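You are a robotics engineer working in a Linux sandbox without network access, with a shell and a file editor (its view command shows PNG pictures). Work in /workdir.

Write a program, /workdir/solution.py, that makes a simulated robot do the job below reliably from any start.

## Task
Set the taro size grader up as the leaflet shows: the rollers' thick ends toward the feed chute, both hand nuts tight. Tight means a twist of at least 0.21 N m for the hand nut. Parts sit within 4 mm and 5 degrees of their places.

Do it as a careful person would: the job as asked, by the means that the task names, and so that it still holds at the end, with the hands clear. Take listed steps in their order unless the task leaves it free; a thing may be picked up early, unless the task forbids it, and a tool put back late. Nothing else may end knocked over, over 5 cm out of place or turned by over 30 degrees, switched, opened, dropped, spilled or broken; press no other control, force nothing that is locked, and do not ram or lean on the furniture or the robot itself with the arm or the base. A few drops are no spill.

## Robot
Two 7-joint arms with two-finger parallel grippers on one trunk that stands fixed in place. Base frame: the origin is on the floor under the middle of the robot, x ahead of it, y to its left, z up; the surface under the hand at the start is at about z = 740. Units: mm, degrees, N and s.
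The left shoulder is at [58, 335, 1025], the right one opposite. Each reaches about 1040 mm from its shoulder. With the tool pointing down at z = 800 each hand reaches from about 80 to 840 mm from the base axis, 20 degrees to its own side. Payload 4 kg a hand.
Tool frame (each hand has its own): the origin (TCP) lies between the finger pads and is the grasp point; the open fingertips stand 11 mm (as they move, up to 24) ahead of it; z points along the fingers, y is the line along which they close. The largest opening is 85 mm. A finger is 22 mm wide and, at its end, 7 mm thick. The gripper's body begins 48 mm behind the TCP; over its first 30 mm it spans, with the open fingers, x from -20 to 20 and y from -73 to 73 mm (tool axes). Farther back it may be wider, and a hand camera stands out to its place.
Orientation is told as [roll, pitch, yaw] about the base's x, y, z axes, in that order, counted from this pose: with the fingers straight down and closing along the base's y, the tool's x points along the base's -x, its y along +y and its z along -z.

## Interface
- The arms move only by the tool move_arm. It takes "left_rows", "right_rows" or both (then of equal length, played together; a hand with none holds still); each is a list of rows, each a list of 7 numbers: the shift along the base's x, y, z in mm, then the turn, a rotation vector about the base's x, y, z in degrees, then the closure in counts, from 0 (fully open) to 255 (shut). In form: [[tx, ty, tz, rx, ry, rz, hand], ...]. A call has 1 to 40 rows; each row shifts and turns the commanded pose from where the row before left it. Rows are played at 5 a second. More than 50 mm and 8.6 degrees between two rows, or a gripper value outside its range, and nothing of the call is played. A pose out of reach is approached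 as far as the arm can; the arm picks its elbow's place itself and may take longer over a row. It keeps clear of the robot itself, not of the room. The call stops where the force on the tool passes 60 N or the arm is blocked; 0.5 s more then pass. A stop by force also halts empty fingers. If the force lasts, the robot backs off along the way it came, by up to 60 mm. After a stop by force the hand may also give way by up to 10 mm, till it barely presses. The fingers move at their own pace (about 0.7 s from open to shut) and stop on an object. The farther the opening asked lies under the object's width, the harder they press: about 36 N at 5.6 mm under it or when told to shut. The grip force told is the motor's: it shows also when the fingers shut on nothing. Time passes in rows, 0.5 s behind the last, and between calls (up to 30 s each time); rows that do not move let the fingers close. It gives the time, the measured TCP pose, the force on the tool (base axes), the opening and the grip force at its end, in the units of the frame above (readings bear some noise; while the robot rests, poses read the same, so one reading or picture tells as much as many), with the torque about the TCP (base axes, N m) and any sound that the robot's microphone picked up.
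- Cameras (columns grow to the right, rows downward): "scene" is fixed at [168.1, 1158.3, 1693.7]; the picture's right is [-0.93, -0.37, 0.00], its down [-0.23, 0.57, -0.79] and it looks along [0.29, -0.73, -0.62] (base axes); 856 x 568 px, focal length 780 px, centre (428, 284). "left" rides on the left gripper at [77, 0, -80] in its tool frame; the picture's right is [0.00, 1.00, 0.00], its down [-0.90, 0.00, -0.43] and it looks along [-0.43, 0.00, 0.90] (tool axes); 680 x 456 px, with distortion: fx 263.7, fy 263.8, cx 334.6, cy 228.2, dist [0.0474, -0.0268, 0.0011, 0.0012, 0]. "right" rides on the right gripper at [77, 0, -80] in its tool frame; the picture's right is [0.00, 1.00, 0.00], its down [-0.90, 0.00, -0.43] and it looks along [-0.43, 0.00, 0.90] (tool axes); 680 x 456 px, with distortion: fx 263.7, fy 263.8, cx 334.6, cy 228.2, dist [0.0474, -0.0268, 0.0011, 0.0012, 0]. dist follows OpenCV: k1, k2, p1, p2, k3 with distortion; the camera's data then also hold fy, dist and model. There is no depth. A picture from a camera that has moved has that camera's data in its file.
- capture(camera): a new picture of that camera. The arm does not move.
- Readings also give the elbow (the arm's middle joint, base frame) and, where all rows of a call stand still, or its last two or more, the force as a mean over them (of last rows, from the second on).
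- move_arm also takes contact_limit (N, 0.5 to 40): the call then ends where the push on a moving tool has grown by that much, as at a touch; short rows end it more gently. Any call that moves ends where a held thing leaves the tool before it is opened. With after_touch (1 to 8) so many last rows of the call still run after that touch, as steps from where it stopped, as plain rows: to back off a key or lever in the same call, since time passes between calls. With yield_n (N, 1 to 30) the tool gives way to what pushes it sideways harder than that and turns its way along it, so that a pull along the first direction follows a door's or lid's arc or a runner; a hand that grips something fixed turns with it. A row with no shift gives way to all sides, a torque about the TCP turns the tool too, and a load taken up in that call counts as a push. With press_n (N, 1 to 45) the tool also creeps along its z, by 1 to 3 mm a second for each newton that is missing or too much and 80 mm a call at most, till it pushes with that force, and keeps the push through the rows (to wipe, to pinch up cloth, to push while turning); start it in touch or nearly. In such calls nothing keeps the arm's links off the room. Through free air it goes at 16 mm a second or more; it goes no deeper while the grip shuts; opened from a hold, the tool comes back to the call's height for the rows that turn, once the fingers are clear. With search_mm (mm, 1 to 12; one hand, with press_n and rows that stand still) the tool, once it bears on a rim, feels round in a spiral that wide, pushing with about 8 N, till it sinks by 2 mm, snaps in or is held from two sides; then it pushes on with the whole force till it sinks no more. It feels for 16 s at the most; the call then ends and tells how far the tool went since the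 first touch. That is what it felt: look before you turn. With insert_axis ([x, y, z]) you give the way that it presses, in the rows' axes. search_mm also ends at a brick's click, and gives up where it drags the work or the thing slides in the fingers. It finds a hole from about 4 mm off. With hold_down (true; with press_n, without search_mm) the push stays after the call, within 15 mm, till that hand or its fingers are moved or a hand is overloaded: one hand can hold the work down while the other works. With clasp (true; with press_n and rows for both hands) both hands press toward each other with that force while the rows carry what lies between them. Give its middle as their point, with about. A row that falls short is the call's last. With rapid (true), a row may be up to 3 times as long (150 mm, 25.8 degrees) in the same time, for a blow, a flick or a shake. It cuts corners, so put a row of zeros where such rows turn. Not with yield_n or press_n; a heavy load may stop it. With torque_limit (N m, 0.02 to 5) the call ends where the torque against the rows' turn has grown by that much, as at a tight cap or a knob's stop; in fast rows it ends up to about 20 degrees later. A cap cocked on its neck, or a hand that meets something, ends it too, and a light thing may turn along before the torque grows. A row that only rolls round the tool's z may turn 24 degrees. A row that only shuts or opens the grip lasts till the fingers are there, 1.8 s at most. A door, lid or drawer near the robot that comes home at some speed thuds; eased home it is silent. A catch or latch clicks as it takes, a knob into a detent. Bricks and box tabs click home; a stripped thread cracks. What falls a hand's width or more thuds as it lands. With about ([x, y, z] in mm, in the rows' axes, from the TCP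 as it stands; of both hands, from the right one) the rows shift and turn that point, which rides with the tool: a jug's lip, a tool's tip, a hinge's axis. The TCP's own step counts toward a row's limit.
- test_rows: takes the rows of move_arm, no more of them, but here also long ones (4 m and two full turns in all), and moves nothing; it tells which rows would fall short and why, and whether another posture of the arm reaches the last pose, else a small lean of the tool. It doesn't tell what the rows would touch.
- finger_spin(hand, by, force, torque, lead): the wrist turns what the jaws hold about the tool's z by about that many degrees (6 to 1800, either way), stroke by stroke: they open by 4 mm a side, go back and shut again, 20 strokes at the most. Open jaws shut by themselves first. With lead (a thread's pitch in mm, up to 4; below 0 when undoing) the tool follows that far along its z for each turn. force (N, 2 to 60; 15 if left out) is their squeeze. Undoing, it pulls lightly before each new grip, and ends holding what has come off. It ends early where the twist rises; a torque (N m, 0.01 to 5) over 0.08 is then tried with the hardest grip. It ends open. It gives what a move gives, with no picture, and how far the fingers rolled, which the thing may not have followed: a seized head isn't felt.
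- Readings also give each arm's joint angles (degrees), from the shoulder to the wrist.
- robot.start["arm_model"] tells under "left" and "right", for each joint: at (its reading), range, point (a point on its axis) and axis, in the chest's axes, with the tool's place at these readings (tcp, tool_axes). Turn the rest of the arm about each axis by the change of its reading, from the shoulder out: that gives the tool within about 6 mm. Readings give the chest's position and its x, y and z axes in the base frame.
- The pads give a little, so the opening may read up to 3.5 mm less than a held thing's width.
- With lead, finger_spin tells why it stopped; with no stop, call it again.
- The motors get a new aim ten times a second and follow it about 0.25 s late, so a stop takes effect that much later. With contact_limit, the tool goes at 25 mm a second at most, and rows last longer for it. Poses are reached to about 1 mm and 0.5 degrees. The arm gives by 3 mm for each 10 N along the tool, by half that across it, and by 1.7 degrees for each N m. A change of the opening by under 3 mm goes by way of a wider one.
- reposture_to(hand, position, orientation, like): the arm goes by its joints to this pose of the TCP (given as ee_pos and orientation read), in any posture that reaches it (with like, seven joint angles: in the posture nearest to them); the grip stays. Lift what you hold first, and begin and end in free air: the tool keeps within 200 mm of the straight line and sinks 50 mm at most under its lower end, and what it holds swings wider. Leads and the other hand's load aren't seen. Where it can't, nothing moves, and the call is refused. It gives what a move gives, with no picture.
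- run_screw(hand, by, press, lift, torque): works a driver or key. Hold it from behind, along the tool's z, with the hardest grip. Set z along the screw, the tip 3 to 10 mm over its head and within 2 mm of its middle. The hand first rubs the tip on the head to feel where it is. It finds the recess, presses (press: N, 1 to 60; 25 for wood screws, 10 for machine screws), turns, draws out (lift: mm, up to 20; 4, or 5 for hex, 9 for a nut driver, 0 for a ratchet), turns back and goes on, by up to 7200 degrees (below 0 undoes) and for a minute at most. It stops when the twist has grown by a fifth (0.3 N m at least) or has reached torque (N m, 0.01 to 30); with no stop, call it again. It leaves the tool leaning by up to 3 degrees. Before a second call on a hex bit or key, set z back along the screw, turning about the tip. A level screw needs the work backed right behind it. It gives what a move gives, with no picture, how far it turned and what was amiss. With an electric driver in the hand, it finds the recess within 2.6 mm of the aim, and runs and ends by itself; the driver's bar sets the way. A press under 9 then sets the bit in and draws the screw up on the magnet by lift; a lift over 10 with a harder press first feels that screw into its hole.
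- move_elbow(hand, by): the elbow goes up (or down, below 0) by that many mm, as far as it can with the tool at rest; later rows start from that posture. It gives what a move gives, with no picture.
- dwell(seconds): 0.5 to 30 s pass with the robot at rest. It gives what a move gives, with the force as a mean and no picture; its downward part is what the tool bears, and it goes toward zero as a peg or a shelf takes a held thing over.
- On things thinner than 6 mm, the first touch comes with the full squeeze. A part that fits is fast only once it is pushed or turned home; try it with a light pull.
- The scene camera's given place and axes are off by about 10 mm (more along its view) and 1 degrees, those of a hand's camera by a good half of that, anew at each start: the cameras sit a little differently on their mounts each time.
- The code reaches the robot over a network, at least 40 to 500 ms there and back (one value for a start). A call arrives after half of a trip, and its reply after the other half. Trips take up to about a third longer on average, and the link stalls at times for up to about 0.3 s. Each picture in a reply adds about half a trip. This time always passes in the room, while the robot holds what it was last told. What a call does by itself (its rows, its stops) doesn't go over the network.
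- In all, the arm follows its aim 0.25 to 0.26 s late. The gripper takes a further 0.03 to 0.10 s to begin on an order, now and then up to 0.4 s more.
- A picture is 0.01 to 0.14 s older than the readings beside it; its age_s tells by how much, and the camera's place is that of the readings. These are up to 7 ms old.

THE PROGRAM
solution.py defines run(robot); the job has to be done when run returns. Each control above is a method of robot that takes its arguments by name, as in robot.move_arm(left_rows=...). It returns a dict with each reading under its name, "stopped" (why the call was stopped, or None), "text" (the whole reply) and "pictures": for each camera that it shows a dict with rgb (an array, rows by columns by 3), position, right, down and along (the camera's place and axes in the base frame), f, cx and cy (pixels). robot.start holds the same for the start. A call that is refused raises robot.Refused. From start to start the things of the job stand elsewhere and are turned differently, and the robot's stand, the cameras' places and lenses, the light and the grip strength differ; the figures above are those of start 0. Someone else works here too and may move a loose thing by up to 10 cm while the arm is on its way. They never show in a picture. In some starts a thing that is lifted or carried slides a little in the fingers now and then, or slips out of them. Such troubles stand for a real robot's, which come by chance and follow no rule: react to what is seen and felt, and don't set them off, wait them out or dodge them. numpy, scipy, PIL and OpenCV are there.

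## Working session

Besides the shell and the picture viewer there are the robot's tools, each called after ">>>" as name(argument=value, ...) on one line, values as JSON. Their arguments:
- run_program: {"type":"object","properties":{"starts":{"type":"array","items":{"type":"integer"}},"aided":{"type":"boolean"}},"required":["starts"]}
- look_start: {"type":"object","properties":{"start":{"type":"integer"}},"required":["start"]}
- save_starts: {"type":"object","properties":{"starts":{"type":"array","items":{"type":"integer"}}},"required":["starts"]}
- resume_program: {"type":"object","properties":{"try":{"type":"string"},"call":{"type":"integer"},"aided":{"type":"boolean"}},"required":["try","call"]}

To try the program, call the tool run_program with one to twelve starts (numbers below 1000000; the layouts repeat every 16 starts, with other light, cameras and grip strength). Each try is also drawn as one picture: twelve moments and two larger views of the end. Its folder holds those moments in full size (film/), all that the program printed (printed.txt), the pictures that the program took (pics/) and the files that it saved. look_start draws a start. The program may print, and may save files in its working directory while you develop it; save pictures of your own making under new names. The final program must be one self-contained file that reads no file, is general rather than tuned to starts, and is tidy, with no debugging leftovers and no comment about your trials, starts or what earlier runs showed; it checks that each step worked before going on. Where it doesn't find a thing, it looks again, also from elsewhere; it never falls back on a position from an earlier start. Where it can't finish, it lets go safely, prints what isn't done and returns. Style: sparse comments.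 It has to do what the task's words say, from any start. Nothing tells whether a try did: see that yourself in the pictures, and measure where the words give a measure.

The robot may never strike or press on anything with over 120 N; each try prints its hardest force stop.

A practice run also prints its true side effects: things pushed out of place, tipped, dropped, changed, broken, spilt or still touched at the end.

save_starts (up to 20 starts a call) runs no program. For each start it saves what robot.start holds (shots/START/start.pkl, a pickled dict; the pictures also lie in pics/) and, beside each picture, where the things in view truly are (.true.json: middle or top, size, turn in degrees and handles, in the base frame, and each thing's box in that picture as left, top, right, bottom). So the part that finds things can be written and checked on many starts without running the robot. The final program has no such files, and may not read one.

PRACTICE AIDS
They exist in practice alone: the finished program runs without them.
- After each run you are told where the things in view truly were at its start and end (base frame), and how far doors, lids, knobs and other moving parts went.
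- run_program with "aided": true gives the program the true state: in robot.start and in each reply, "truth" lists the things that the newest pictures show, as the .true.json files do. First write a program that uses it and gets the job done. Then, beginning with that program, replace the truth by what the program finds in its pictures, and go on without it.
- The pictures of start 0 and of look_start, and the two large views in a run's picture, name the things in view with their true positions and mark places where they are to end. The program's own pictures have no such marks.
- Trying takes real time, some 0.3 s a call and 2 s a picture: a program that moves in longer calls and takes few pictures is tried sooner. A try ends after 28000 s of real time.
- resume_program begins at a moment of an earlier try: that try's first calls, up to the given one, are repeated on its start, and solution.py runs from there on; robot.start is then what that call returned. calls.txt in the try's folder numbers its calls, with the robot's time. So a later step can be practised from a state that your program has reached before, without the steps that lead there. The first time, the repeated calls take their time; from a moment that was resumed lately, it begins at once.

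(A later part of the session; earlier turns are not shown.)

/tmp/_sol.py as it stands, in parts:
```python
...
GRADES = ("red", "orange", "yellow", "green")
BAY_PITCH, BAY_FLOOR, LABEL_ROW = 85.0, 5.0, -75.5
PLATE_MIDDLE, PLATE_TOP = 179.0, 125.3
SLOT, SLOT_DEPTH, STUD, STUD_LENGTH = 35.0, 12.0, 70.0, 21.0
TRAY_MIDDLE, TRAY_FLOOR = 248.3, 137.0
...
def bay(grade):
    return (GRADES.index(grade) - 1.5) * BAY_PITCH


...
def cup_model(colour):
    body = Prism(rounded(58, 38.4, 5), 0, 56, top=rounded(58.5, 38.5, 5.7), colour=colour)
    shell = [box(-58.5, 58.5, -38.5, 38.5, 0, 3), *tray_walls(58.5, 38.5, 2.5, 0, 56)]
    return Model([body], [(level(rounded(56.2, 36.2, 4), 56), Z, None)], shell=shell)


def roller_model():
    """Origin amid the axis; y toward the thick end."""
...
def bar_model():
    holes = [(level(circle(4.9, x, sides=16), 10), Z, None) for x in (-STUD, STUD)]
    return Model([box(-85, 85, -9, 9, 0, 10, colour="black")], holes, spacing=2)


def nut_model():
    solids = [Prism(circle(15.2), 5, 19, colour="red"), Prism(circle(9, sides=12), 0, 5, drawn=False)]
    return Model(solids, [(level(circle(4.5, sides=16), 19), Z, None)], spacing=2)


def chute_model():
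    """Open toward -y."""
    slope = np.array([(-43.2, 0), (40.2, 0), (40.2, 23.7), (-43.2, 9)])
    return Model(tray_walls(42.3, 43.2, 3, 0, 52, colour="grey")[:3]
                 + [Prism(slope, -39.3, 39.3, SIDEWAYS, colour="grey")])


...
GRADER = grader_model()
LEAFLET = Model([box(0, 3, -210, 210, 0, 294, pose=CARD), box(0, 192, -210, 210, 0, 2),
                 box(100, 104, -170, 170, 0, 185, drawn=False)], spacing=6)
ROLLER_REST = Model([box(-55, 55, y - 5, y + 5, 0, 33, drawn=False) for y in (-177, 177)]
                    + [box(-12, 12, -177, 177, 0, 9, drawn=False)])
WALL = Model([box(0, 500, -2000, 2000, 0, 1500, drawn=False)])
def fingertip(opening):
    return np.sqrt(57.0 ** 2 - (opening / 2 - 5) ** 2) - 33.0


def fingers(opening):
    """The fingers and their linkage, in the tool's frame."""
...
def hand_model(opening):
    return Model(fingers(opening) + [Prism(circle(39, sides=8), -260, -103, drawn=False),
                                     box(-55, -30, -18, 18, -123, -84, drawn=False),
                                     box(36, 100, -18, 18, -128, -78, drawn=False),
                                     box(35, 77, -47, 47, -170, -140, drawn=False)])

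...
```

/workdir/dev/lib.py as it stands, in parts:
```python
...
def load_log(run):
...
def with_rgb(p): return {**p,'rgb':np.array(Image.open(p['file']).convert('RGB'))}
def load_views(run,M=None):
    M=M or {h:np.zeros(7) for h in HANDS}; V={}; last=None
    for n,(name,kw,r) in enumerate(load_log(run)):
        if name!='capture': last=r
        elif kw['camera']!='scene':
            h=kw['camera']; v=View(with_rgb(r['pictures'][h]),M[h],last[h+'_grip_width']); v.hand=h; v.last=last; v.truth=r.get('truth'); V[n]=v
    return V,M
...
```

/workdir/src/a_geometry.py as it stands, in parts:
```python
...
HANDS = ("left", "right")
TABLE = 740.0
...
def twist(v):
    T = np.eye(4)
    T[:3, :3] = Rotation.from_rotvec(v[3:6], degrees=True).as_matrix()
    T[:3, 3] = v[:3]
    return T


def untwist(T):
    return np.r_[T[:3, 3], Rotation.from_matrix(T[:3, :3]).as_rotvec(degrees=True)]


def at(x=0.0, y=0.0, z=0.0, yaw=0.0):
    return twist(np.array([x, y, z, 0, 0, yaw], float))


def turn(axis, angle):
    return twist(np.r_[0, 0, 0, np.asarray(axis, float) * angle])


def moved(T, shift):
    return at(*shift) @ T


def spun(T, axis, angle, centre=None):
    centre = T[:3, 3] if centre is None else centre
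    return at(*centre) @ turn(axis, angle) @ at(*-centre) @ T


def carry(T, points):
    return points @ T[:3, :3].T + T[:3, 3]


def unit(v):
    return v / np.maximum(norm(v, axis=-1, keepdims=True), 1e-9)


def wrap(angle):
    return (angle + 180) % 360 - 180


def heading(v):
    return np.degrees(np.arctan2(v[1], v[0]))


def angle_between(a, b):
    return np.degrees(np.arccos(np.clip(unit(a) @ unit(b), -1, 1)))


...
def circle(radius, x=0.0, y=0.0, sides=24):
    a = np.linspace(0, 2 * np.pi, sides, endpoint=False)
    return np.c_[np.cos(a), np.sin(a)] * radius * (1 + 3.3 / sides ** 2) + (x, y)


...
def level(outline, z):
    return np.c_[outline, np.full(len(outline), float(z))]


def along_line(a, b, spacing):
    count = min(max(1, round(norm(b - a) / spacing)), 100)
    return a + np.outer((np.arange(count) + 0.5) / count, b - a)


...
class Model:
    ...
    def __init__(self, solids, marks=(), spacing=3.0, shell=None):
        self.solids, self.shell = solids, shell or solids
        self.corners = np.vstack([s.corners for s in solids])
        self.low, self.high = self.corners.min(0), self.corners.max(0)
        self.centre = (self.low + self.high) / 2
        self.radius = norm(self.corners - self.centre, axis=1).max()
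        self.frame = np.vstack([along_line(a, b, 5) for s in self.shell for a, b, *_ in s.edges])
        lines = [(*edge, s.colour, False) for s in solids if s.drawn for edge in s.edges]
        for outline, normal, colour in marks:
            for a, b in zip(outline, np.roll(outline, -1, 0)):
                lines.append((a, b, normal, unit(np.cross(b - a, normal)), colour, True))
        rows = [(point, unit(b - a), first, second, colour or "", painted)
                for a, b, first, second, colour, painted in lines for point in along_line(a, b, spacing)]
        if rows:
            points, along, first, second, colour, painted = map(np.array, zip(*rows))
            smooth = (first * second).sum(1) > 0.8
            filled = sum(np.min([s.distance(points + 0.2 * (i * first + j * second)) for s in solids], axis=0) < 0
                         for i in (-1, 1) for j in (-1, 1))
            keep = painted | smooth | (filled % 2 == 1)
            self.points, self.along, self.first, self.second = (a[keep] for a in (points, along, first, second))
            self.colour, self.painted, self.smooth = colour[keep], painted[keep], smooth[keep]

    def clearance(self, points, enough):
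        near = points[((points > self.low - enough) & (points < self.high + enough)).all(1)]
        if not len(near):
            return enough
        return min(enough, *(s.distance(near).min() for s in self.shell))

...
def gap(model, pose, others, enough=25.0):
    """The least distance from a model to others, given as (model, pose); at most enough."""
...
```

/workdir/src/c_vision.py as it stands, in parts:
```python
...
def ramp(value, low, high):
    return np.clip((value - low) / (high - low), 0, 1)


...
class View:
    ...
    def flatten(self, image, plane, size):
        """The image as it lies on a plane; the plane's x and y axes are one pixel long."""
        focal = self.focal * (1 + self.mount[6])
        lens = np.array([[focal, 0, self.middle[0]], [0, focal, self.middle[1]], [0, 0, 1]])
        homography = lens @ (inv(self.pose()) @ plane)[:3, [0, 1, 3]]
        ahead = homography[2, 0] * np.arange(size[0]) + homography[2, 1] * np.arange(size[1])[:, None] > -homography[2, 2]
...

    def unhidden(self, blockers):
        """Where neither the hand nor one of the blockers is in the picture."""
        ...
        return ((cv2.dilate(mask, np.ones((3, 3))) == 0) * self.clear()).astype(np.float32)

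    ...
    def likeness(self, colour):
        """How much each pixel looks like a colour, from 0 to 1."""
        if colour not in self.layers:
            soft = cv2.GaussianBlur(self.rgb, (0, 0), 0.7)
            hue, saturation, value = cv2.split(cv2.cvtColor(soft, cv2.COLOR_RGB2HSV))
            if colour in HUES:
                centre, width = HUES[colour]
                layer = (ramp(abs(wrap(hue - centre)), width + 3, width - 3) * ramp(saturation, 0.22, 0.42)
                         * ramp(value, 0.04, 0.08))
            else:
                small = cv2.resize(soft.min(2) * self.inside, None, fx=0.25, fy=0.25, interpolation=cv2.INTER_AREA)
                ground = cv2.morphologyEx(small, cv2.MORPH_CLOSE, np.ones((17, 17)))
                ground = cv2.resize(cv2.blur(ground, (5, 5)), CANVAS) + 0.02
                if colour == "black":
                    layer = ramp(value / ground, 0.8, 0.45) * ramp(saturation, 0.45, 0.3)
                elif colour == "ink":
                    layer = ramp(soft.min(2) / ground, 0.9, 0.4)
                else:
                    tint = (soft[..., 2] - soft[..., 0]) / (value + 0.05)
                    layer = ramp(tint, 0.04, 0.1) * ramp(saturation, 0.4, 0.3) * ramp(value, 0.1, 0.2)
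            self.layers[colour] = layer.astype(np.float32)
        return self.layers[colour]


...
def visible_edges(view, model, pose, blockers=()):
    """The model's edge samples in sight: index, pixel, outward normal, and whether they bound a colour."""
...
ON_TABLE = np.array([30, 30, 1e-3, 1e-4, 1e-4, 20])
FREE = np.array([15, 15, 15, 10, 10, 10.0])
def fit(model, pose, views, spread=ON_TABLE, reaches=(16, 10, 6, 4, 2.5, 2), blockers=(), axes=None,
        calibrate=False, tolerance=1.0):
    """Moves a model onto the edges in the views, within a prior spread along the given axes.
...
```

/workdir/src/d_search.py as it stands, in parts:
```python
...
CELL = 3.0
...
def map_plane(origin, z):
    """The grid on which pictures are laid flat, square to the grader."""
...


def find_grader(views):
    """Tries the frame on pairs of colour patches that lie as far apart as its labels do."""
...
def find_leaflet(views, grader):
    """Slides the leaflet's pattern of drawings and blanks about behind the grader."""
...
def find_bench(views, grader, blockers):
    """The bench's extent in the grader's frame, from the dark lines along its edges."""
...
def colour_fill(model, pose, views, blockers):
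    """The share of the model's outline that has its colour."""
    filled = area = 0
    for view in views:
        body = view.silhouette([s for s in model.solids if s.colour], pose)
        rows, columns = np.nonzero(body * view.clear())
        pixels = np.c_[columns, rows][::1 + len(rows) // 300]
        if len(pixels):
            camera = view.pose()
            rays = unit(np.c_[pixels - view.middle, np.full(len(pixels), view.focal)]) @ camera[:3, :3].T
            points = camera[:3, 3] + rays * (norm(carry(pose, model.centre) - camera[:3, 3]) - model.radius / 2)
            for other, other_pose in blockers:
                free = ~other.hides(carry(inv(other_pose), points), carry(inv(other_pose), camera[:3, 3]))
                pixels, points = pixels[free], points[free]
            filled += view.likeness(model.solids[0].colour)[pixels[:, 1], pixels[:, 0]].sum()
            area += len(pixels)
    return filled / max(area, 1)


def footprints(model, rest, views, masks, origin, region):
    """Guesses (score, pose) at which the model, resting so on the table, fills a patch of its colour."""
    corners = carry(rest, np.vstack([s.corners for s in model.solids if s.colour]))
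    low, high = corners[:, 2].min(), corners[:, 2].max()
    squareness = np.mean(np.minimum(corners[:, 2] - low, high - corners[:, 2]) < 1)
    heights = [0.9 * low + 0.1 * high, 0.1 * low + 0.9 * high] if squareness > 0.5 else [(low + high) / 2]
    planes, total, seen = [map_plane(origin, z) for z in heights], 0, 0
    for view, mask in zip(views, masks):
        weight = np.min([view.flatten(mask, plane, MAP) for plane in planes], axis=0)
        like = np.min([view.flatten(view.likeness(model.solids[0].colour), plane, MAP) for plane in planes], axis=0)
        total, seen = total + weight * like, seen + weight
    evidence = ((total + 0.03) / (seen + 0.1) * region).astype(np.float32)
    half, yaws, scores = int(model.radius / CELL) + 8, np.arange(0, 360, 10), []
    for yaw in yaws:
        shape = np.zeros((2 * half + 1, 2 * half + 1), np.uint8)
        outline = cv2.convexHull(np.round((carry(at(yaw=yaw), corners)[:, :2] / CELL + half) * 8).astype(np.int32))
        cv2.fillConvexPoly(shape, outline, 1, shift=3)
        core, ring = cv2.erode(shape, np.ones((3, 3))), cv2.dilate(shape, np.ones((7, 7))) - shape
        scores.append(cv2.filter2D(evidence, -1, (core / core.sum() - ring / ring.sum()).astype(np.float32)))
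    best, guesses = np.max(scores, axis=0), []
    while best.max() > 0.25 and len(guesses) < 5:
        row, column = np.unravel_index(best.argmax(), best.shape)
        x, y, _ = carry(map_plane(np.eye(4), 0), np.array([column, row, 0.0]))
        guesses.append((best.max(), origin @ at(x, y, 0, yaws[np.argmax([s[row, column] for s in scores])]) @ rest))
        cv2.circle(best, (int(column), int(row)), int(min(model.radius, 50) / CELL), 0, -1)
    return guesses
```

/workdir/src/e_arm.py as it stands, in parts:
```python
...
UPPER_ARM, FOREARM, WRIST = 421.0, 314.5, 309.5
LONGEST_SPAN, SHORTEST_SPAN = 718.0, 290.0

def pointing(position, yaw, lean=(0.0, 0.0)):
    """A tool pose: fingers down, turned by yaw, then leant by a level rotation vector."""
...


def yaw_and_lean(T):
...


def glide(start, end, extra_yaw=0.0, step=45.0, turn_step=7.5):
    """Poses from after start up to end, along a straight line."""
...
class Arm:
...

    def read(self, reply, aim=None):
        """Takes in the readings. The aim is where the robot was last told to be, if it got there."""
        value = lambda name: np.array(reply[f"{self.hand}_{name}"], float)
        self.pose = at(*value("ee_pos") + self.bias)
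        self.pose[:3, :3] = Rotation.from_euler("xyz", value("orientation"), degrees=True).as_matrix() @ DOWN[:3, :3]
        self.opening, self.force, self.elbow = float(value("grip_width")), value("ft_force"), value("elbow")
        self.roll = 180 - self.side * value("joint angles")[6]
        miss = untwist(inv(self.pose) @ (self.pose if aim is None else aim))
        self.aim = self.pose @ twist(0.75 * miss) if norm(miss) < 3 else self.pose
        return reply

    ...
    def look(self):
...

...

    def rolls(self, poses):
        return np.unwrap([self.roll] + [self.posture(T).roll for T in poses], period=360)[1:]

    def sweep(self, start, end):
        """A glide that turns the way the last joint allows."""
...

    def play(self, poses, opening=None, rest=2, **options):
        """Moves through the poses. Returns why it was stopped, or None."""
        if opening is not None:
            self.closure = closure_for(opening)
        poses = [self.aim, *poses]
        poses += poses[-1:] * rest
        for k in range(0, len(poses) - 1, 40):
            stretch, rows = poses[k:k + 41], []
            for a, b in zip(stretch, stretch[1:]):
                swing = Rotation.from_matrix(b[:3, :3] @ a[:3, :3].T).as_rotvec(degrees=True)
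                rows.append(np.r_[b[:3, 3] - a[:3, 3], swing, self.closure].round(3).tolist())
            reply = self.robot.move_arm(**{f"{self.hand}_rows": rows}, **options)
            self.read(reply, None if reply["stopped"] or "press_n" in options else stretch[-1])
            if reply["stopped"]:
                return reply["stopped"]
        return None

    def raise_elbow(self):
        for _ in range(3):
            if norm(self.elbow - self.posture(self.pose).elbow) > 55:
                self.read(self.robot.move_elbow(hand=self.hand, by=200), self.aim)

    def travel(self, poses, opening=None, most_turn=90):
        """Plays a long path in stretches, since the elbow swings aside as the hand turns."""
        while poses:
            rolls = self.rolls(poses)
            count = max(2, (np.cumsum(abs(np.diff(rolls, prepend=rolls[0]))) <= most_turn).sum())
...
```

View /tmp/a.png

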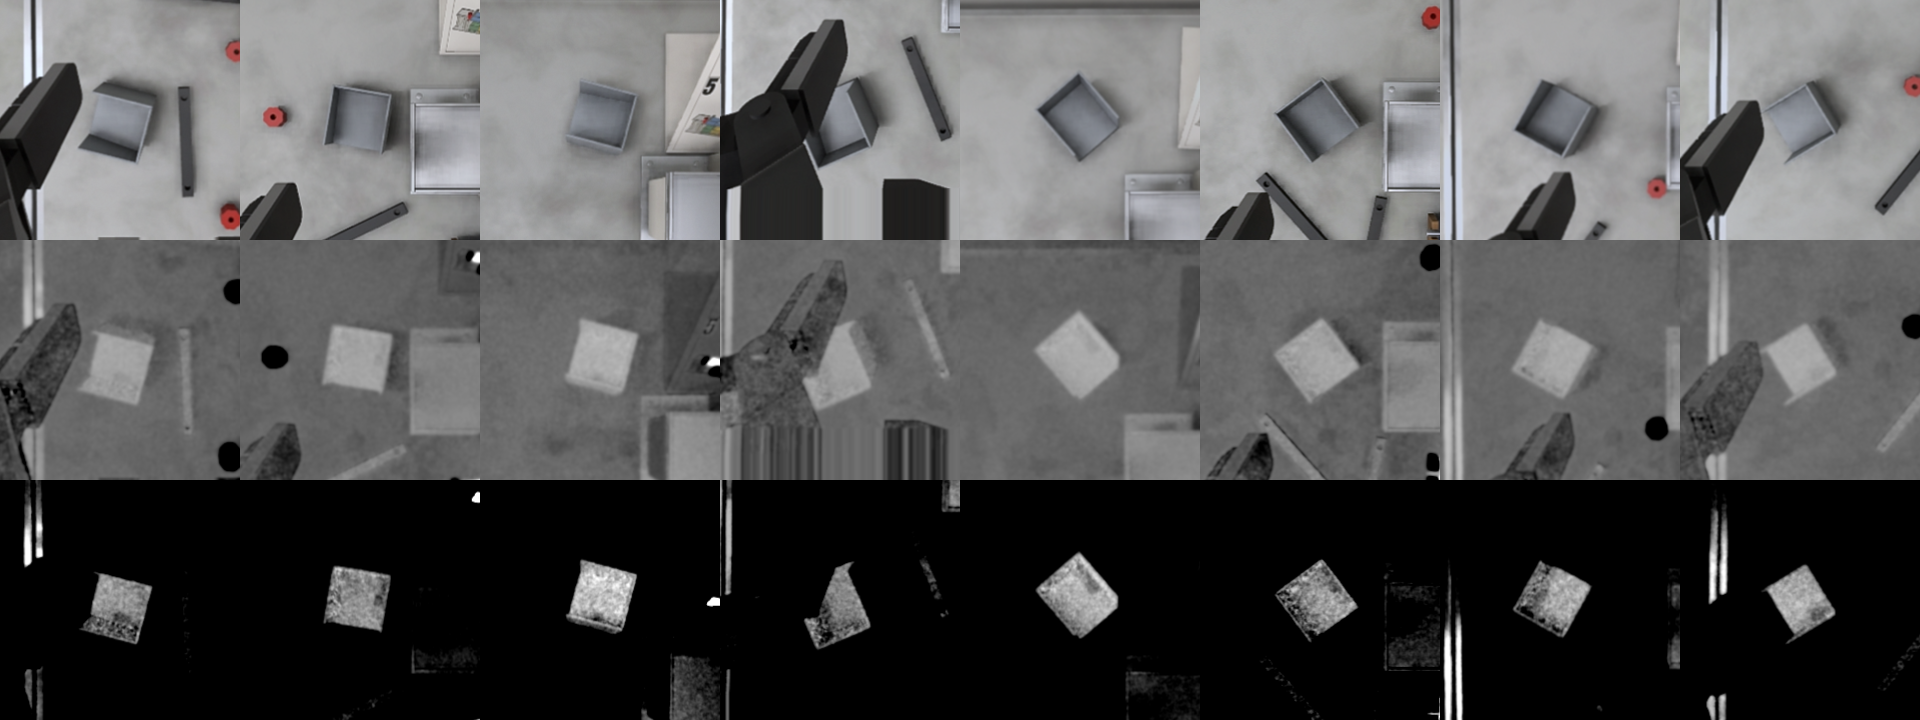

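```bash
cd /workdir; python3 - <<'E'
s=open('src/c_vision.py').read()
s=s.replace('''                    tint = (soft[..., 2] - soft[..., 0]) / (value + 0.05)
                    layer = ramp(tint, 0.04, 0.1) * ramp(saturation, 0.4, 0.3) * ramp(value, 0.1, 0.2)
''','''                    tint = cv2.GaussianBlur(np.log((abs(soft[..., 2]) + 0.02) / (abs(soft[..., 0]) + 0.02)), (0, 0), 1)
                    layer = np.maximum(ramp(tint, 0.025, 0.06), ramp(value, 0.55, 0.4)) * ramp(saturation, 0.3, 0.2)
''')
open('src/c_vision.py','w').write(s)

s=open('src/d_search.py').read()
i=s.index('def footprints(')
s=s[:i]+'''def footprints(model, rest, views, masks, origin, limits):
    """Poses at which the model, resting so, fills a patch of its colour; the likeliest first."""
    corners = carry(rest, np.vstack([s.corners for s in model.solids if s.colour]))
    low, high = corners[:, 2].min(), corners[:, 2].max()
    boxy = np.mean(np.minimum(corners[:, 2] - low, high - corners[:, 2]) < 1) > 0.4
    heights = [0.9 * low + 0.1 * high, 0.1 * low + 0.9 * high] if boxy else [(low + high) / 2]
    first = np.maximum((limits[0] - map_plane(np.eye(4), 0)[:2, 3]) // CELL, 0)
    size = tuple(int(n) for n in (limits[1] - limits[0]) // CELL)
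    planes, total, seen = [map_plane(origin, z) @ at(*first) for z in heights], 0, 0
    for view, mask in zip(views, masks):
        weight = np.min([view.flatten(mask, plane, size) for plane in planes], axis=0)
        like = np.min([view.flatten(view.likeness(model.colour_name), plane, size) for plane in planes], axis=0)
        total, seen = total + weight * like, seen + weight
    evidence = ((total + 0.03) / (seen + 0.1)).astype(np.float32)
    half, scores = int(norm(corners[:, :2], axis=1).max() / CELL) + 6, []
    yaws = np.arange(0, 360, min(500 / model.radius, 30))
    for yaw in yaws:
        shape = np.zeros((2 * half + 1, 2 * half + 1), np.uint8)
        outline = cv2.convexHull(np.round((carry(at(yaw=yaw), corners)[:, :2] / CELL + half) * 8).astype(np.int32))
        cv2.fillConvexPoly(shape, outline, 1, shift=3)
        core, ring = cv2.erode(shape, np.ones((2, 2))), cv2.dilate(shape, np.ones((7, 7))) - shape
        kernel = (core / core.sum() - ring / ring.sum()).astype(np.float32)
        scores.append(cv2.filter2D(evidence, -1, kernel, borderType=cv2.BORDER_CONSTANT))
    best, guesses = np.max(scores, axis=0), []
    while best.max() > 0.3 and len(guesses) < 4:
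        row, column = np.unravel_index(best.argmax(), best.shape)
        x, y, _ = carry(map_plane(np.eye(4), 0), np.r_[first + (column, row), 0])
        guesses.append((best.max(), origin @ at(x, y, 0, yaws[np.argmax([s[row, column] for s in scores])]) @ rest))
        shape = np.round(carry(inv(planes[0]) @ guesses[-1][1] @ inv(rest), corners)[:, :2]).astype(np.int32)
        cv2.fillConvexPoly(best, cv2.convexHull(shape), 0)
        cv2.circle(best, (int(column), int(row)), 8, 0, -1)
    return guesses


def best_views(model, pose, views, blockers, count=3):
    """The views that show the most of a thing."""
    def shown(view):
        return len(visible_edges(view, model, pose, blockers)[0]) / norm(view.pose()[:3, 3] - pose[:3, 3])

    return sorted(views, key=shown)[-count:] if len(views) > count else views
'''
s=s.replace("view.likeness(model.solids[0].colour)","view.likeness(model.colour_name)")
open('src/d_search.py','w').write(s)

s=open('src/a_geometry.py').read()
s=s.replace("self.solids, self.shell = solids, shell or solids","self.solids, self.shell, self.colour_name = solids, shell or solids, solids[0].colour")
open('src/a_geometry.py','w').write(s)

s=open('src/e_arm.py').read()
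s=s.replace('''    def read(self, reply, aim=None):
        """Takes in the readings. The aim is where the robot was last told to be, if it got there."""''','''    def read(self, reply, aim=None, length=0.0):
        """Takes in the readings. The aim is where the robot was told to go, by a move of this length."""''')
s=s.replace('''        self.aim = self.pose @ twist(0.75 * miss) if norm(miss) < 3 else self.pose
''','''        self.aim = self.pose @ twist(miss * (0.8 if length < 60 else 1) * (norm(miss) < 3 + 0.03 * length))
''')
s=s.replace('''        poses = [self.aim, *poses]
        poses += poses[-1:] * rest
''','''        poses = [self.aim] + [T for a, b in zip([self.aim, *poses], poses) for T in glide(a, b, 0, 49, 8.4)]
        poses += poses[-1:] * rest
''')
s=s.replace('''            self.read(reply, None if reply["stopped"] or "press_n" in options else stretch[-1])
''','''            length = norm(np.array(rows)[:, :3], axis=1).sum()
            self.read(reply, None if reply["stopped"] or "press_n" in options else stretch[-1], length)
''')
s=s.replace('''        for _ in range(3):
            if norm(self.elbow - self.posture(self.pose).elbow) > 55:
                self.read(self.robot.move_elbow(hand=self.hand, by=200), self.aim)
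''','''        for _ in range(3):
            before, top = self.elbow, self.posture(self.pose).elbow
            if norm(before - top) < 55:
                return
            self.read(self.robot.move_elbow(hand=self.hand, by=200), self.aim, 400)
            if norm(self.elbow - before) < 10:
                return
''')
s=s.replace("LONGEST_SPAN, SHORTEST_SPAN = 718.0, 290.0","LONGEST_SPAN, SHORTEST_SPAN = 718.0, 265.0")
s=s.replace('''    def rolls(self''','''    def strain(self, T, lift=0.0):
        """How awkward a pose is, and the way up from it; infinite where it is out of reach."""
        low, high, lean = self.posture(T), self.posture(moved(T, (0, 0, lift))), angle_between(T[:3, 2], -Z)
        span, roll = max(low.span, high.span), max(abs(low.roll - 180), abs(high.roll - 180))
        if span > LONGEST_SPAN or low.span < SHORTEST_SPAN or roll > 152 or high.bend > 108 or low.bend < 14 or lean > 55:
            return np.inf
        return (lean / 25) ** 2 + (max(span - 680, 0) / 25) ** 2 + (max(roll - 110, 0) / 30) ** 2

    def within_reach(self, T):
        """The pose, leant outward as far as it takes to reach it."""
        for _ in range(50):
            if self.posture(T).span < LONGEST_SPAN + 2:
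                break
            T = spun(T, unit(np.cross(T[:3, 3] - self.shoulder, Z)), 1)
        return T

    def rolls(self''')
open('src/e_arm.py','w').write(s)
E
cat > src/f_parts.py <<'E'


# ---------------------------------------------------------------- how the parts are held and where they belong

Grasp = namedtuple("Grasp", "tool width opening cost")
Kind = namedtuple("Kind", "name model grasps alike rests mistaken")
TILTS = np.arange(-45, 46, 7.5)
SAME = np.eye(4)


def grasps_at(point, closing, width, inset, cost=0.0, tilts=TILTS, gaps=(10, 5), lowest=-np.inf):
    """Grasps with the point this far behind the fingertips, which close along the given heading."""
    found = []
    for flip, tilt, spare in itertools.product((0, 180), tilts, gaps):
        tool = pointing(point, closing - 90 + flip) @ turn(Y, tilt) @ at(z=inset - fingertip(width))
        tips = carry(tool, np.array([(x, 0, fingertip(width)) for x in (-10, 10)]))
        tool = moved(tool, (0, 0, max(lowest - tips[:, 2].min(), 0)))
        found.append(Grasp(tool, width, round(width + 2 * spare), cost + (tilt / 60) ** 2))
    return found


def cup_kind(colour):
    grasps = [g for side in (-1, 1) for along in (0, -14, 14)
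              for g in grasps_at((side * 57.3, along, 44), 0, 2.5, 12, abs(along) / 30)
              + grasps_at((2 * along, side * 37.3, 44), 90, 2.5, 12, abs(along) / 30)]
    return Kind(f"{colour} cup", cup_model(colour), grasps, [SAME, turn(Z, 180)], [SAME], [SAME])


ROLLER = Kind("roller", roller_model(), grasps_at((0, 48, 0), 0, 32, 12, tilts=(0,)), [], [at(z=30.5)], [SAME])
ROLLER.grasps[:] = [g._replace(tool=turn(Y, a) @ g.tool) for g in ROLLER.grasps for a in TILTS]
ROLLER.alike[:] = [turn(Y, a) for a in np.arange(-60, 61, 7.5)]
BAR = Kind("keeper bar", bar_model(),
           [g for x in (0, -25, 25) for g in grasps_at((x, 0, 0), 90, 18, 0, abs(x) / 12, TILTS[2:-2], (8, 5), 2)],
           [SAME, turn(Z, 180)], [SAME], [SAME])
NUT = Kind("hand nut", nut_model(),
           [g for a in range(0, 180, 15) for g in grasps_at((0, 0, 13), a, 31, 5, 0, TILTS[::2], (8, 5), 2.5)],
           [turn(Z, a) for a in range(0, 360, 45)], [SAME], [SAME])
CHUTE = Kind("feed chute", chute_model(),
             grasps_at((0, 41.7, 42), 90, 3, 10, 0.3, lowest=28)
             + [g for side in (-1, 1) for y in (5, -15) for g in grasps_at((side * 40.8, y, 41), 0, 3, 11, lowest=24)],
             [SAME], [SAME], [turn(Z, a) for a in (0, 90, 180, 270)])
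CUPS = [cup_kind(grade) for grade in GRADES]

# The leaflet's steps: the kind of part, and its place in the grader's frame.
STEPS = [
    [(kind, at(0, bay(grade), BAY_FLOOR)) for kind, grade in zip(CUPS, GRADES)],
    [(ROLLER, at(x, 0, PLATE_TOP - SLOT_DEPTH + 5)) for x in (SLOT, -SLOT)],
    [(BAR, at(0, y, PLATE_TOP)) for y in (PLATE_MIDDLE, -PLATE_MIDDLE)],
    [(NUT, at(-STUD, y, PLATE_TOP + 10)) for y in (PLATE_MIDDLE, -PLATE_MIDDLE)],
    [(CHUTE, at(0, TRAY_MIDDLE, TRAY_FLOOR))],
]


class Part:
    def __init__(self, kind, goal):
        self.kind, self.model, self.goal = kind, kind.model, goal
        self.pose, self.fitted = None, False
E
cat > src/g_scene.py <<'E'


# ---------------------------------------------------------------- what stands where

class Setback(Exception):
    """A step did not work out and has to be planned anew."""


class Scene:
    def __init__(self, grader):
        self.grader, self.parts = grader, []
        self.sights, self.walls, self.rest = [(GRADER, grader)], [], []
        self.limits = None
        self.steps = [[Part(kind, grader @ goal) for kind, goal in step] for step in STEPS]
        self.parts = [part for step in self.steps for part in step]

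    def blockers(self, without=None):
        return self.sights + [(p.model, p.pose) for p in self.parts if p is not without and p.pose is not None]

    def obstacles(self, without=None):
        return self.blockers(without) + self.rest + self.walls

    def find_surroundings(self, views):
        leaflet = find_leaflet(best_views(LEAFLET, self.grader @ at(x=130), views, [], 6), self.grader)
        if leaflet is not None:
            self.sights = [(GRADER, self.grader), (LEAFLET, leaflet)]
        self.limits = find_bench(views, self.grader, self.sights)
        self.walls = [(WALL, self.grader @ at(x=self.limits[1, 0])),
                      (WALL, self.grader @ at(y=self.limits[0, 1], yaw=-90))]
        return leaflet is not None

    def measure(self, part, pose, views, spread=ON_TABLE, **options):
        """The part's fit near this pose, or None if it is not to be seen there."""
        blockers = self.blockers(part)
        views = best_views(part.model, pose, views, blockers)
        found = fit(part.model, pose, views, spread, blockers=blockers, **options)
        fill = colour_fill(part.model, found.pose, views, blockers)
        trace('measure', part.kind.name, untwist(found.pose), 'match %.2f fill %.2f n %d' % (found.match, fill, found.count), 'delta', untwist(inv(pose) @ found.pose))
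        return found if found.count > 15 and found.match > 0.45 and fill > 0.6 else None

    def search(self, views):
        """Looks for the parts whose place is not known."""
        for kind in CUPS + [ROLLER, CHUTE, BAR, NUT]:
            for rest in kind.rests:
                missing = [p for p in self.parts if p.kind is kind and p.pose is None]
                if not missing:
                    break
                masks = [view.unhidden(self.blockers()) for view in views]
                for _, guess in footprints(kind.model, rest, views, masks, self.grader, self.limits):
                    if missing and gap(kind.model, guess, self.blockers(), 0) > -6:
                        fits = [self.measure(missing[0], guess @ slip, views) for slip in kind.mistaken]
                        best = max(filter(None, fits), key=lambda f: f.match, default=None)
                        if best and gap(kind.model, best.pose, self.blockers(), 0) > -4:
                            missing.pop(0).pose = best.pose
        return all(p.pose is not None for p in self.parts)

    def match_places(self):
        """Gives each of two like parts the place on its own side, and marks the rest under the rollers."""
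        for first, second in (step for step in self.steps if len(step) == 2):
            if first.pose is not None and second.pose is not None:
                if (first.pose - second.pose)[:3, 3] @ (first.goal - second.goal)[:3, 3] < 0:
                    first.pose, second.pose = second.pose, first.pose
                if first.kind is ROLLER:
                    middle = (first.pose + second.pose)[:2, 3] / 2
                    self.rest = [(ROLLER_REST, at(*middle, TABLE, heading(first.pose[:, 0])))]
E
cat > src/h_plan.py <<'E'


# ---------------------------------------------------------------- planning

Move = namedtuple("Move", "arm grasp target")
ABOVE_LOOSE_THINGS = TABLE + 72
SEAT_LIFT = 30.0


def cheapest(options, extra):
    """The option with the least cost, of (cost, option) pairs whose extra cost is dear to work out."""
    best = (np.inf, None)
    for cost, option in sorted(options, key=lambda pair: pair[0]):
        if cost >= best[0]:
            break
        best = min(best, (cost + extra(option), option), key=lambda pair: pair[0])
    return best


def lift_off(tool):
    return max(ABOVE_LOOSE_THINGS + 24 - tool[2, 3], 45.0)


def let_go_opening(grasp):
    return round(grasp.width + 7)


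def crowding(arm, tool, opening, obstacles, least):
    """What it costs to bring the hand straight down to this pose; infinite if it has less room than least."""
    if carry(tool, hand_model(opening).corners)[:, 2].min() < TABLE + 0.8:
        return np.inf
    room = arm_room(arm, tool, obstacles) - 20
    for lift in (0, 14, 30, 50):
        room = gap(hand_model(opening), moved(tool, (0, 0, lift)), obstacles, min(room, 14))
        if room < least:
            return np.inf
    return ((14 - room) / 7) ** 2


def arm_room(arm, tool, obstacles):
    posture = arm.posture(tool)
    links = np.vstack([along_line(posture.elbow, posture.wrist, 30), along_line(posture.wrist, tool[:3, 3], 30)[:3]])
    return min(model.clearance(carry(inv(pose), links), 120) for model, pose in obstacles) - 55


class Planner:
    """Chooses arm and grasp for one part, and a place to change them if no single one will do."""

    def __init__(self, scene, arms, part, obstacles=None):
        self.scene, self.arms, self.part = scene, arms, part
        self.obstacles = scene.obstacles(part) if obstacles is None else obstacles
        self.known = {}

    def room(self, arm, grasp, pose, taking):
        opening, tool = grasp.opening if taking else let_go_opening(grasp), pose @ grasp.tool
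        key = (arm.hand, opening, taking, tool.round(1).tobytes())
        if key not in self.known:
            itself = [(self.part.model, pose)] if taking else []
            self.known[key] = crowding(arm, tool, opening, self.obstacles + itself, 2.5 if taking else -2.5 if self.part.kind is BAR else 1.5)
        return self.known[key]

    def takings(self):
        tools = [(grasp, self.part.pose @ grasp.tool) for grasp in self.part.kind.grasps]
        options = [(grasp.cost + arm.strain(tool, lift_off(tool)), Move(arm, grasp, self.part.pose))
                   for arm in self.arms for grasp, tool in tools]
        return [option for option in options if option[0] < np.inf]

    def seatings(self, arm, grasp):
        if self.part.kind is NUT and angle_between(grasp.tool[:3, 2], -Z) > 3:
            return []
        targets = [self.part.goal @ alike for alike in self.part.kind.alike]
        options = [(arm.strain(target @ grasp.tool, SEAT_LIFT), Move(arm, grasp, target)) for target in targets]
        return [option for option in options if option[0] < np.inf]

    def direct(self):
        options = [(cost + more, move) for cost, taking in self.takings()
                   for more, move in self.seatings(taking.arm, taking.grasp)]

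        def extra(move):
            cost = self.room(*move, False)
            return cost if cost == np.inf else cost + self.room(move.arm, move.grasp, self.part.pose, True)

        return cheapest(options, extra)

    def best_few(self, options, taking, count=8):
        found = []
        for cost, move in sorted(options, key=lambda pair: pair[0]):
            if len(found) >= count and cost > found[count - 1][0]:
                break
            if not any(move.arm is other.arm and move.grasp is other.grasp for _, other in found):
                cost += self.room(*move, taking)
                found = sorted(found + [(cost, move)] * (cost < np.inf), key=lambda pair: pair[0])
        return found[:count]

    def free_places(self):
        """Bare spots on the bench in front of the robot, the handiest first."""
        scene, model = self.scene, self.part.model
        spots = level(np.mgrid[280:640:35, -420:460:35].reshape(2, -1).T, TABLE)
        local = carry(inv(scene.grader), spots)[:, :2]
        spots = spots[((local > scene.limits[0] + model.radius + 30) & (local < scene.limits[1] - model.radius - 30)).all(1)]
        detour = norm(spots - self.part.pose[:3, 3], axis=1) + 1.5 * norm(spots - self.part.goal[:3, 3], axis=1)
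        return [(cost / 400, spot) for cost, spot in sorted(zip(detour, spots.tolist()))]

    def place_between(self, firsts, lasts):
        """The best of the first moves to a bare spot from which one of the last grasps can take the part."""
        best, tried = (np.inf, None), 0
        for cost, spot in self.free_places():
            options = []
            for yaw in range(0, 360, 30):
                pose = at(*spot, yaw) @ self.part.kind.rests[0]
                first, last = ([(c + m.arm.strain(pose @ m.grasp.tool, lift_off(pose @ m.grasp.tool)), m._replace(target=pose))
                                for c, m in moves] for moves in (firsts, lasts))
                first, last = min(first, key=lambda pair: pair[0]), min(last, key=lambda pair: pair[0])
                options.append((cost + first[0] + last[0], (first[1], last[1])))

            def extra(pair):
                if gap(self.part.model, pair[0].target, self.obstacles, 30) < 30:
                    return np.inf
                return self.room(*pair[0], False) + self.room(*pair[1], True)

            found = cheapest([option for option in options if option[0] < best[0]], extra)
            if found[1] is not None and found[0] < best[0]:
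                best = (found[0], found[1][0])
            tried += best[1] is not None
            if tried > 25:
                break
        return best

    def last_grasps(self):
        return self.best_few([(cost + grasp.cost, move) for arm in self.arms for grasp in self.part.kind.grasps
                              for cost, move in self.seatings(arm, grasp)], False)

    def staged(self):
        firsts = [pair for arm in self.arms for pair in self.best_few([o for o in self.takings() if o[1].arm is arm], True, 5)]
        lasts = self.last_grasps()
        return self.place_between(firsts, lasts) if firsts and lasts else (np.inf, None)


def route(arm, goal, obstacles, opening, load=None):
    """A low path that keeps the hand, and what it holds, clear: up, across and down."""
    bodies = [(hand_model(opening), SAME)] + ([load] if load else [])
    start = arm.aim

    def room(T, enough):
        return min(gap(model, T @ grip, obstacles, enough) for model, grip in bodies)

    def clear(poses, margin):
        return all(room(T, margin) >= margin and arm_room(arm, T, obstacles) > 5 for T in poses[1::2] + poses[::2])

    tight = [min(room(T, 12), 12) - 2 for T in (start, goal)]
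    lowest = max(start[2, 3], goal[2, 3])
    for height, bow in sorted(itertools.product(np.arange(lowest, max(lowest, TABLE + 330) + 1, 20), (0, 70, 160)),
                              key=lambda pair: pair[0] + 0.4 * pair[1]):
        first, last = (arm.within_reach(moved(T, (0, 0, height - T[2, 3]))) for T in (start, goal))
        across = arm.sweep(first, last)
        inward = unit((arm.shoulder - (first + last)[:3, 3] / 2) * (1, 0, 0))
        across = [arm.within_reach(moved(T, inward * bow * np.sin(np.pi * (k + 1) / len(across))))
                  for k, T in enumerate(across)]
        up, down = ([arm.within_reach(T) for T in glide(a, b, step=30)] for a, b in ((start, first), (last, goal)))
        fine = [T for a, b in zip([first] + across, across) for T in glide(a, b, step=24)]
        if (min(arm.posture(T).span for T in across) > SHORTEST_SPAN - 10
                and clear(fine, 14 if norm(first - last) > 25 else min(tight)) and clear(up, tight[0]) and clear(down, tight[1])):
            return up + [first] + across + [last] + down
    raise Setback("no clear way for the hand")
E
cat > src/i_job.py <<'E'


# ---------------------------------------------------------------- the job

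IN_HAND = np.array([6, 0.4, 6, 0.8, 8, 0.8])
TIGHT = 0.3


class Job:
    def __init__(self, robot):
        self.robot = robot
        self.arms = [Arm(robot, hand) for hand in HANDS]
        self.scene = None
        self.holder = self.held = self.grasp = None

    def travel(self, arm, poses, opening=None):
        near_wall = arm.side < 0
        stopped = arm.travel(poses, opening, 45 if near_wall else 100)
        if stopped:
            raise Setback(stopped)

    def go(self, arm, goal, opening=None):
        for other in self.arms:
            if other is not arm and norm(other.pose[:3, 3] - self.parking(other)[:3, 3]) > 30:
                self.go_alone(other, self.parking(other))
        self.go_alone(arm, goal, opening)

    def go_alone(self, arm, goal, opening=None):
        if self.scene is None or self.scene.limits is None:
            return self.travel(arm, arm.sweep(arm.aim, goal), opening)
        load = (self.held.model, inv(self.grasp.tool)) if arm is self.holder else None
        width = round(max(arm.opening, opening or 0))
        self.travel(arm, route(arm, goal, self.scene.obstacles(self.held), width, load), opening)

    @staticmethod
    def parking(arm):
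        return pointing((350, arm.side * 350, 1060), 180, (0, -15))

    def look_from(self, arm, pose):
        self.go(arm, arm.within_reach(pose), 85)
        return arm.look()

    def survey(self):
        """Finds the grader, corrects both cameras' mounts on it, and finds all else."""
        views, close, grader = [], [], None
        for arm in self.arms[::-1]:
            self.go_alone(arm, self.parking(arm))
        for arm in self.arms:
            views.append(self.look_from(arm, self.parking(arm)))
            for x, y, z in ((680, 330, 1060), (540, 60, 1080)):
                close.append(self.look_from(arm, pointing((x, arm.side * y, z), 180, (0, -25))))
            grader = find_grader(close[-2:]) if grader is None else grader
            if grader is None:
                raise Setback("the grader is not to be seen")
            for y, yaw, lean in ((-40, 90, 12), (120, 0, 5), (200, -90, 8), (330, 0, 0)):
                close.append(self.look_from(arm, grader @ pointing((-50, arm.side * y, 225), 180 + arm.side * yaw, (0, -lean))))
            views.append(self.look_from(arm, pointing((380, arm.side * 60, 1030), 180, (0, -10))))
        found = fit(GRADER, grader, close, reaches=(10, 10, 6, 4, 2.5, 2, 2), calibrate=True)
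        trace('grader', untwist(found.pose), found.match, [a.mount for a in self.arms])
        self.scene = Scene(found.pose)
        self.scene.find_surroundings(views + close)
        self.scene.search(views + close)
        self.scene.match_places()

    def take(self, part, arm, grasp):
        tool = part.pose @ grasp.tool
        self.go(arm, moved(tool, (0, 0, lift_off(tool))), grasp.opening)
        found = self.scene.measure(part, part.pose, [arm.look()])
        before, part.pose = part.pose, found and found.pose
        if not found or norm(carry(before, part.model.corners) - carry(part.pose, part.model.corners), axis=1).max() > 6:
            raise Setback("it is not where it was")
        tool = part.pose @ grasp.tool
        over = moved(tool, (0, 0, lift_off(tool)))
        stopped = arm.play([over] + glide(over, moved(tool, (0, 0, 6)), step=5), rest=0, contact_limit=8)
        stopped = stopped or arm.play(glide(arm.aim, tool, step=2), contact_limit=8)
        trace('at grasp', untwist(inv(tool) @ arm.pose))
        if stopped:
            raise Setback(stopped)
        arm.play([], opening=0, rest=3)
        trace('closed', arm.opening, arm.force)
        found = self.scene.measure(part, part.pose, [arm.look()], FREE)
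        if not found or abs(arm.opening - grasp.width) > 5:
            arm.play([], opening=grasp.opening, rest=3)
            raise Setback("the fingers did not close on it")
        self.holder, self.held, self.grasp = arm, part, grasp._replace(tool=inv(part.pose) @ arm.pose)
        self.travel(arm, glide(arm.aim, moved(arm.aim, (0, 0, 8)), step=4) + glide(moved(arm.aim, (0, 0, 8)), over, step=20))
        trace('lifted', arm.opening, arm.force, self.robot.last[arm.hand + '_torque'])

    def check_hold(self):
        """Measures how the part sits in the fingers."""
        arm, part = self.holder, self.held
        view = arm.look()
        pads = arm.pose @ at(z=fingertip(self.grasp.width) - 10)
        found = self.scene.measure(part, arm.pose @ inv(self.grasp.tool), [view], IN_HAND, axes=pads)
        if not found:
            raise Setback("it is not in the fingers as it was")
        self.grasp = self.grasp._replace(tool=inv(found.pose) @ arm.pose)

    def put(self, target, seat):
        arm, part = self.holder, self.held
        tool = target @ self.grasp.tool
        self.go(arm, moved(tool, (0, 0, SEAT_LIFT if seat else lift_off(tool))))
        self.check_hold()
        tool = target @ self.grasp.tool
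        entry = {ROLLER.name: 17, BAR.name: 24, NUT.name: 14}.get(part.kind.name, 10) if seat else 6
        over = moved(tool, (0, 0, entry))
        arm.play(glide(arm.aim, over, step=10))
        trace('over', untwist(inv(over) @ arm.pose), arm.force)
        stopped = arm.play(glide(arm.aim, moved(tool, (0, 0, -3)), step=1.2), contact_limit=4)
        trace('down', stopped, untwist(inv(tool) @ arm.pose), 'height %.1f' % (arm.pose[2, 3] - tool[2, 3]), arm.force, self.robot.last[arm.hand + '_torque'])
        if seat and part.kind is NUT:
            arm.look()
            for k in range(5):
                reply = arm.read(self.robot.finger_spin(hand=arm.hand, by=1080, force=15, torque=TIGHT, lead=1.25))
                trace('spin', 'height %.1f' % (arm.pose[2, 3] - tool[2, 3]), arm.opening, arm.force, reply['text'])
                arm.look()
                if 'twist' in reply['text'] or 'tight' in reply['text']:
                    break
        arm.play([], opening=let_go_opening(self.grasp), rest=3)
        trace('opened', arm.opening, arm.force)
        part.pose, self.holder, self.held = target, None, None
        self.travel(arm, glide(arm.aim, arm.within_reach(moved(arm.aim, (0, 0, 45 if seat else lift_off(tool)))), step=12))
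        found = self.scene.measure(part, target, [arm.look()], np.array([5, 5, 3, 2, 2, 5.0]) if seat else ON_TABLE)
        if found:
            part.pose = found.pose
        part.fitted = seat

    def fit_part(self, part):
        for _ in range(4):
            try:
                if part.pose is None:
                    arm = min(self.arms, key=lambda a: -norm(a.pose[:3, 3] - self.parking(a)[:3, 3]))
                    if not self.scene.search([self.look_from(arm, moved(arm.aim, (0, 0, 120)))]):
                        continue
                planner = Planner(self.scene, self.arms, part)
                cost, move = planner.direct()
                seat = move is not None
                if not seat:
                    cost, move = planner.staged()
                if move is None:
                    raise Setback("no grasp reaches it")
                trace('PLAN', part.kind.name, move.arm.hand, 'seat' if seat else 'stage', round(cost, 2), 'pick', (part.pose @ move.grasp.tool)[:3, 3], yaw_and_lean(part.pose @ move.grasp.tool), 'put', (move.target @ move.grasp.tool)[:3, 3], yaw_and_lean(move.target @ move.grasp.tool), move.grasp.opening)
                self.take(part, move.arm, move.grasp)
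                self.put(move.target, seat)
                if part.fitted:
                    return
            except Setback as setback:
                trace('SETBACK', part.kind.name, setback)
                if self.held or 'not where' not in str(setback):
                    self.robot.capture(camera='scene')
                    raise

    def work(self):
        self.survey()
        for step in self.scene.steps:
            for part in step:
                self.fit_part(part)
        for arm in self.arms:
            self.go(arm, self.parking(arm))
E
cat > dev/rec.py <<'E'


# ---- development only
import pickle, time, traceback
np.set_printoptions(precision=2, suppress=True, linewidth=250)
_T = open('trace.txt', 'w'); _R = []
def trace(*a):
    print(f'[{_R[0].n} t={_R[0].last["t"]:.0f} cpu={time.process_time():.0f}]' if _R else '', *a, file=_T, flush=True)
class Recorder:
    def __init__(s, robot):
        s._r = robot; s.start = robot.start; s.Refused = robot.Refused; s.log = []; s.last = robot.start
        s._f = open('log.pkl', 'wb'); s._put('start', {}, robot.start); s.n = 0; _R.append(s)
    def _put(s, name, kw, reply):
        r = dict(reply)
        r['pictures'] = {c: {k: v for k, v in p.items() if k != 'rgb'} for c, p in reply.get('pictures', {}).items()}
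        pickle.dump((name, kw, r), s._f); s._f.flush()
    def __getattr__(s, name):
        def call(**kw):
            reply = getattr(s._r, name)(**kw); s.n += 1
            s._put(name, kw, reply)
            if name != 'capture': s.last = reply
            extra = [l for l in reply.get('text', '').split('\n') if l and not l.startswith(('left_', 'right_', 't:', 'chest', 'left joints allow', 'right joints allow', 'truth'))]
            if name == 'move_elbow': extra = [l for l in extra if 'out of reach' not in l]
            if name != 'capture' and (extra or reply.get('stopped')):
                trace('   *', name, {k: v for k, v in kw.items() if not k.endswith('rows')}, 'stopped=', reply.get('stopped'), extra)
            return reply
        return call
E
cat > dev/run1.py <<'E'
def run(robot):
    try:
        Job(Recorder(robot)).work()
    except Exception:
        trace(traceback.format_exc()); print(traceback.format_exc()[-300:])
E
cat >> dev/lib.py <<'E'
def trace(*a): print(*a)
class FakeRobot:
    def __init__(s,run):
        s.log=load_log(run); s.n=0; s.start=s._get(0); s.last=s.start; s.Refused=RuntimeError
    def _get(s,n):
        r=dict(s.log[n][2]); r['pictures']={c:with_rgb(p) for c,p in r['pictures'].items()}; return r
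    def __getattr__(s,name):
        def call(**kw):
            s.n+=1
            if s.n>=len(s.log): raise EOFError('end of log')
            assert s.log[s.n][0]==name,(s.n,name,s.log[s.n][0])
            r=s._get(s.n)
            if name!='capture': s.last=r
            return r
        return call
E
cat > /tmp/t3.py <<'E'
import time,sys
exec(open('dev/lib.py').read())
cal=pickle.load(open('/tmp/cal2.pkl','rb')); out={}
_trace=trace
for run,(M,G,Lf) in cal.items():
    V,M=load_views(run,M); vs=list(V.values())
    trace=lambda *a:None
    t=time.time(); sc=Scene(G); sc.find_surroundings(vs); ok=sc.search(vs); sc.match_places()
    truth={(x['name'],tuple(x['centre']),x['yaw']) for v in vs for x in v.truth}
    print(run,ok,round(time.time()-t,1),end=' ')
    for p in sc.parts:
        if p.pose is None: print(p.kind.name,'MISSING',end='; '); continue
        d,n,yaw=min((norm(np.array(c[:2])-p.pose[:2,3]),n,y) for n,c,y in truth if p.kind.name.split()[0] in n and 'rest' not in n)
        e=wrap(heading(p.pose[:,0])-yaw-90); e=e if p.kind in (CHUTE,ROLLER) else wrap(2*e)/2
        print(f'{p.kind.name.split()[0]} {d:.1f}'+(f'/{e:.1f}' if p.kind is not NUT else ''),end='; ')
    print()
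    out[run]=(G,sc.sights[1][1],sc.limits,[p.pose for p in sc.parts])
pickle.dump(out,open('/tmp/scenes.pkl','wb'))
E
python3 /tmp/t3.py
```

```text
runs/007_start10 True 16.8 red 1.1/-0.3; orange 1.0/0.4; yellow 0.8/0.5; green 0.8/-0.0; roller 1.0/0.5; roller 1.1/0.4; keeper 0.9/0.2; keeper 0.7/0.1; hand 1.5; hand 0.9; feed 0.6/0.6; 
runs/007_start14 True 18.4 red 0.6/-0.2; orange 0.4/-0.1; yellow 0.6/-0.2; green 1.0/-0.1; roller 0.8/0.4; roller 0.5/0.3; keeper 0.8/-0.1; keeper 0.8/0.2; hand 0.5; hand 1.0; feed 0.6/0.4; 
runs/007_start15 True 16.6 red 0.1/-0.2; orange 1.3/-0.3; yellow 0.9/-0.1; green 1.2/-0.1; roller 0.9/0.2; roller 0.6/0.2; keeper 0.4/0.0; keeper 0.5/-0.1; hand 0.8; hand 0.2; feed 1.2/0.0; 
runs/007_start17 True 18.5 red 0.9/0.5; orange 0.8/0.7; yellow 1.1/-0.3; green 0.2/0.2; roller 1.1/-0.2; roller 0.5/-0.4; keeper 1.4/-0.0; keeper 1.1/-0.3; hand 1.5; hand 1.1; feed 1.6/-0.1; 
runs/007_start2 True 17.3 red 0.8/0.2; orange 0.5/-0.3; yellow 0.4/0.2; green 0.2/-0.2; roller 0.8/-0.1; roller 0.7/-0.1; keeper 0.6/-0.5; keeper 0.5/-0.5; hand 0.9; hand 1.2; feed 1.1/-0.5; 
runs/007_start3 True 17.7 red 0.5/-0.3; orange 1.2/0.4; yellow 0.6/0.0; green 0.3/-0.1; roller 1.2/0.2; roller 1.0/0.2; keeper 1.0/0.1; keeper 1.6/-0.3; hand 1.1; hand 0.2; feed 0.6/-0.3; 
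runs/007_start5 True 19.5 red 0.4/0.1; orange 1.4/0.3; yellow 1.1/-0.5; green 1.8/0.0; roller 1.7/0.3; roller 1.7/0.3; keeper 2.3/-0.3; keeper 1.6/0.2; hand 2.2; hand 1.1; feed 2.6/2.2; 
runs/007_start7 True 19.0 red 0.3/-0.1; orange 0.5/-0.3; yellow 0.9/-0.2; green 1.1/0.2; roller 0.6/0.3; roller 1.0/0.2; keeper 0.7/0.2; keeper 0.3/-0.3; hand 0.5; hand 0.4; feed 0.4/-0.3; 
```

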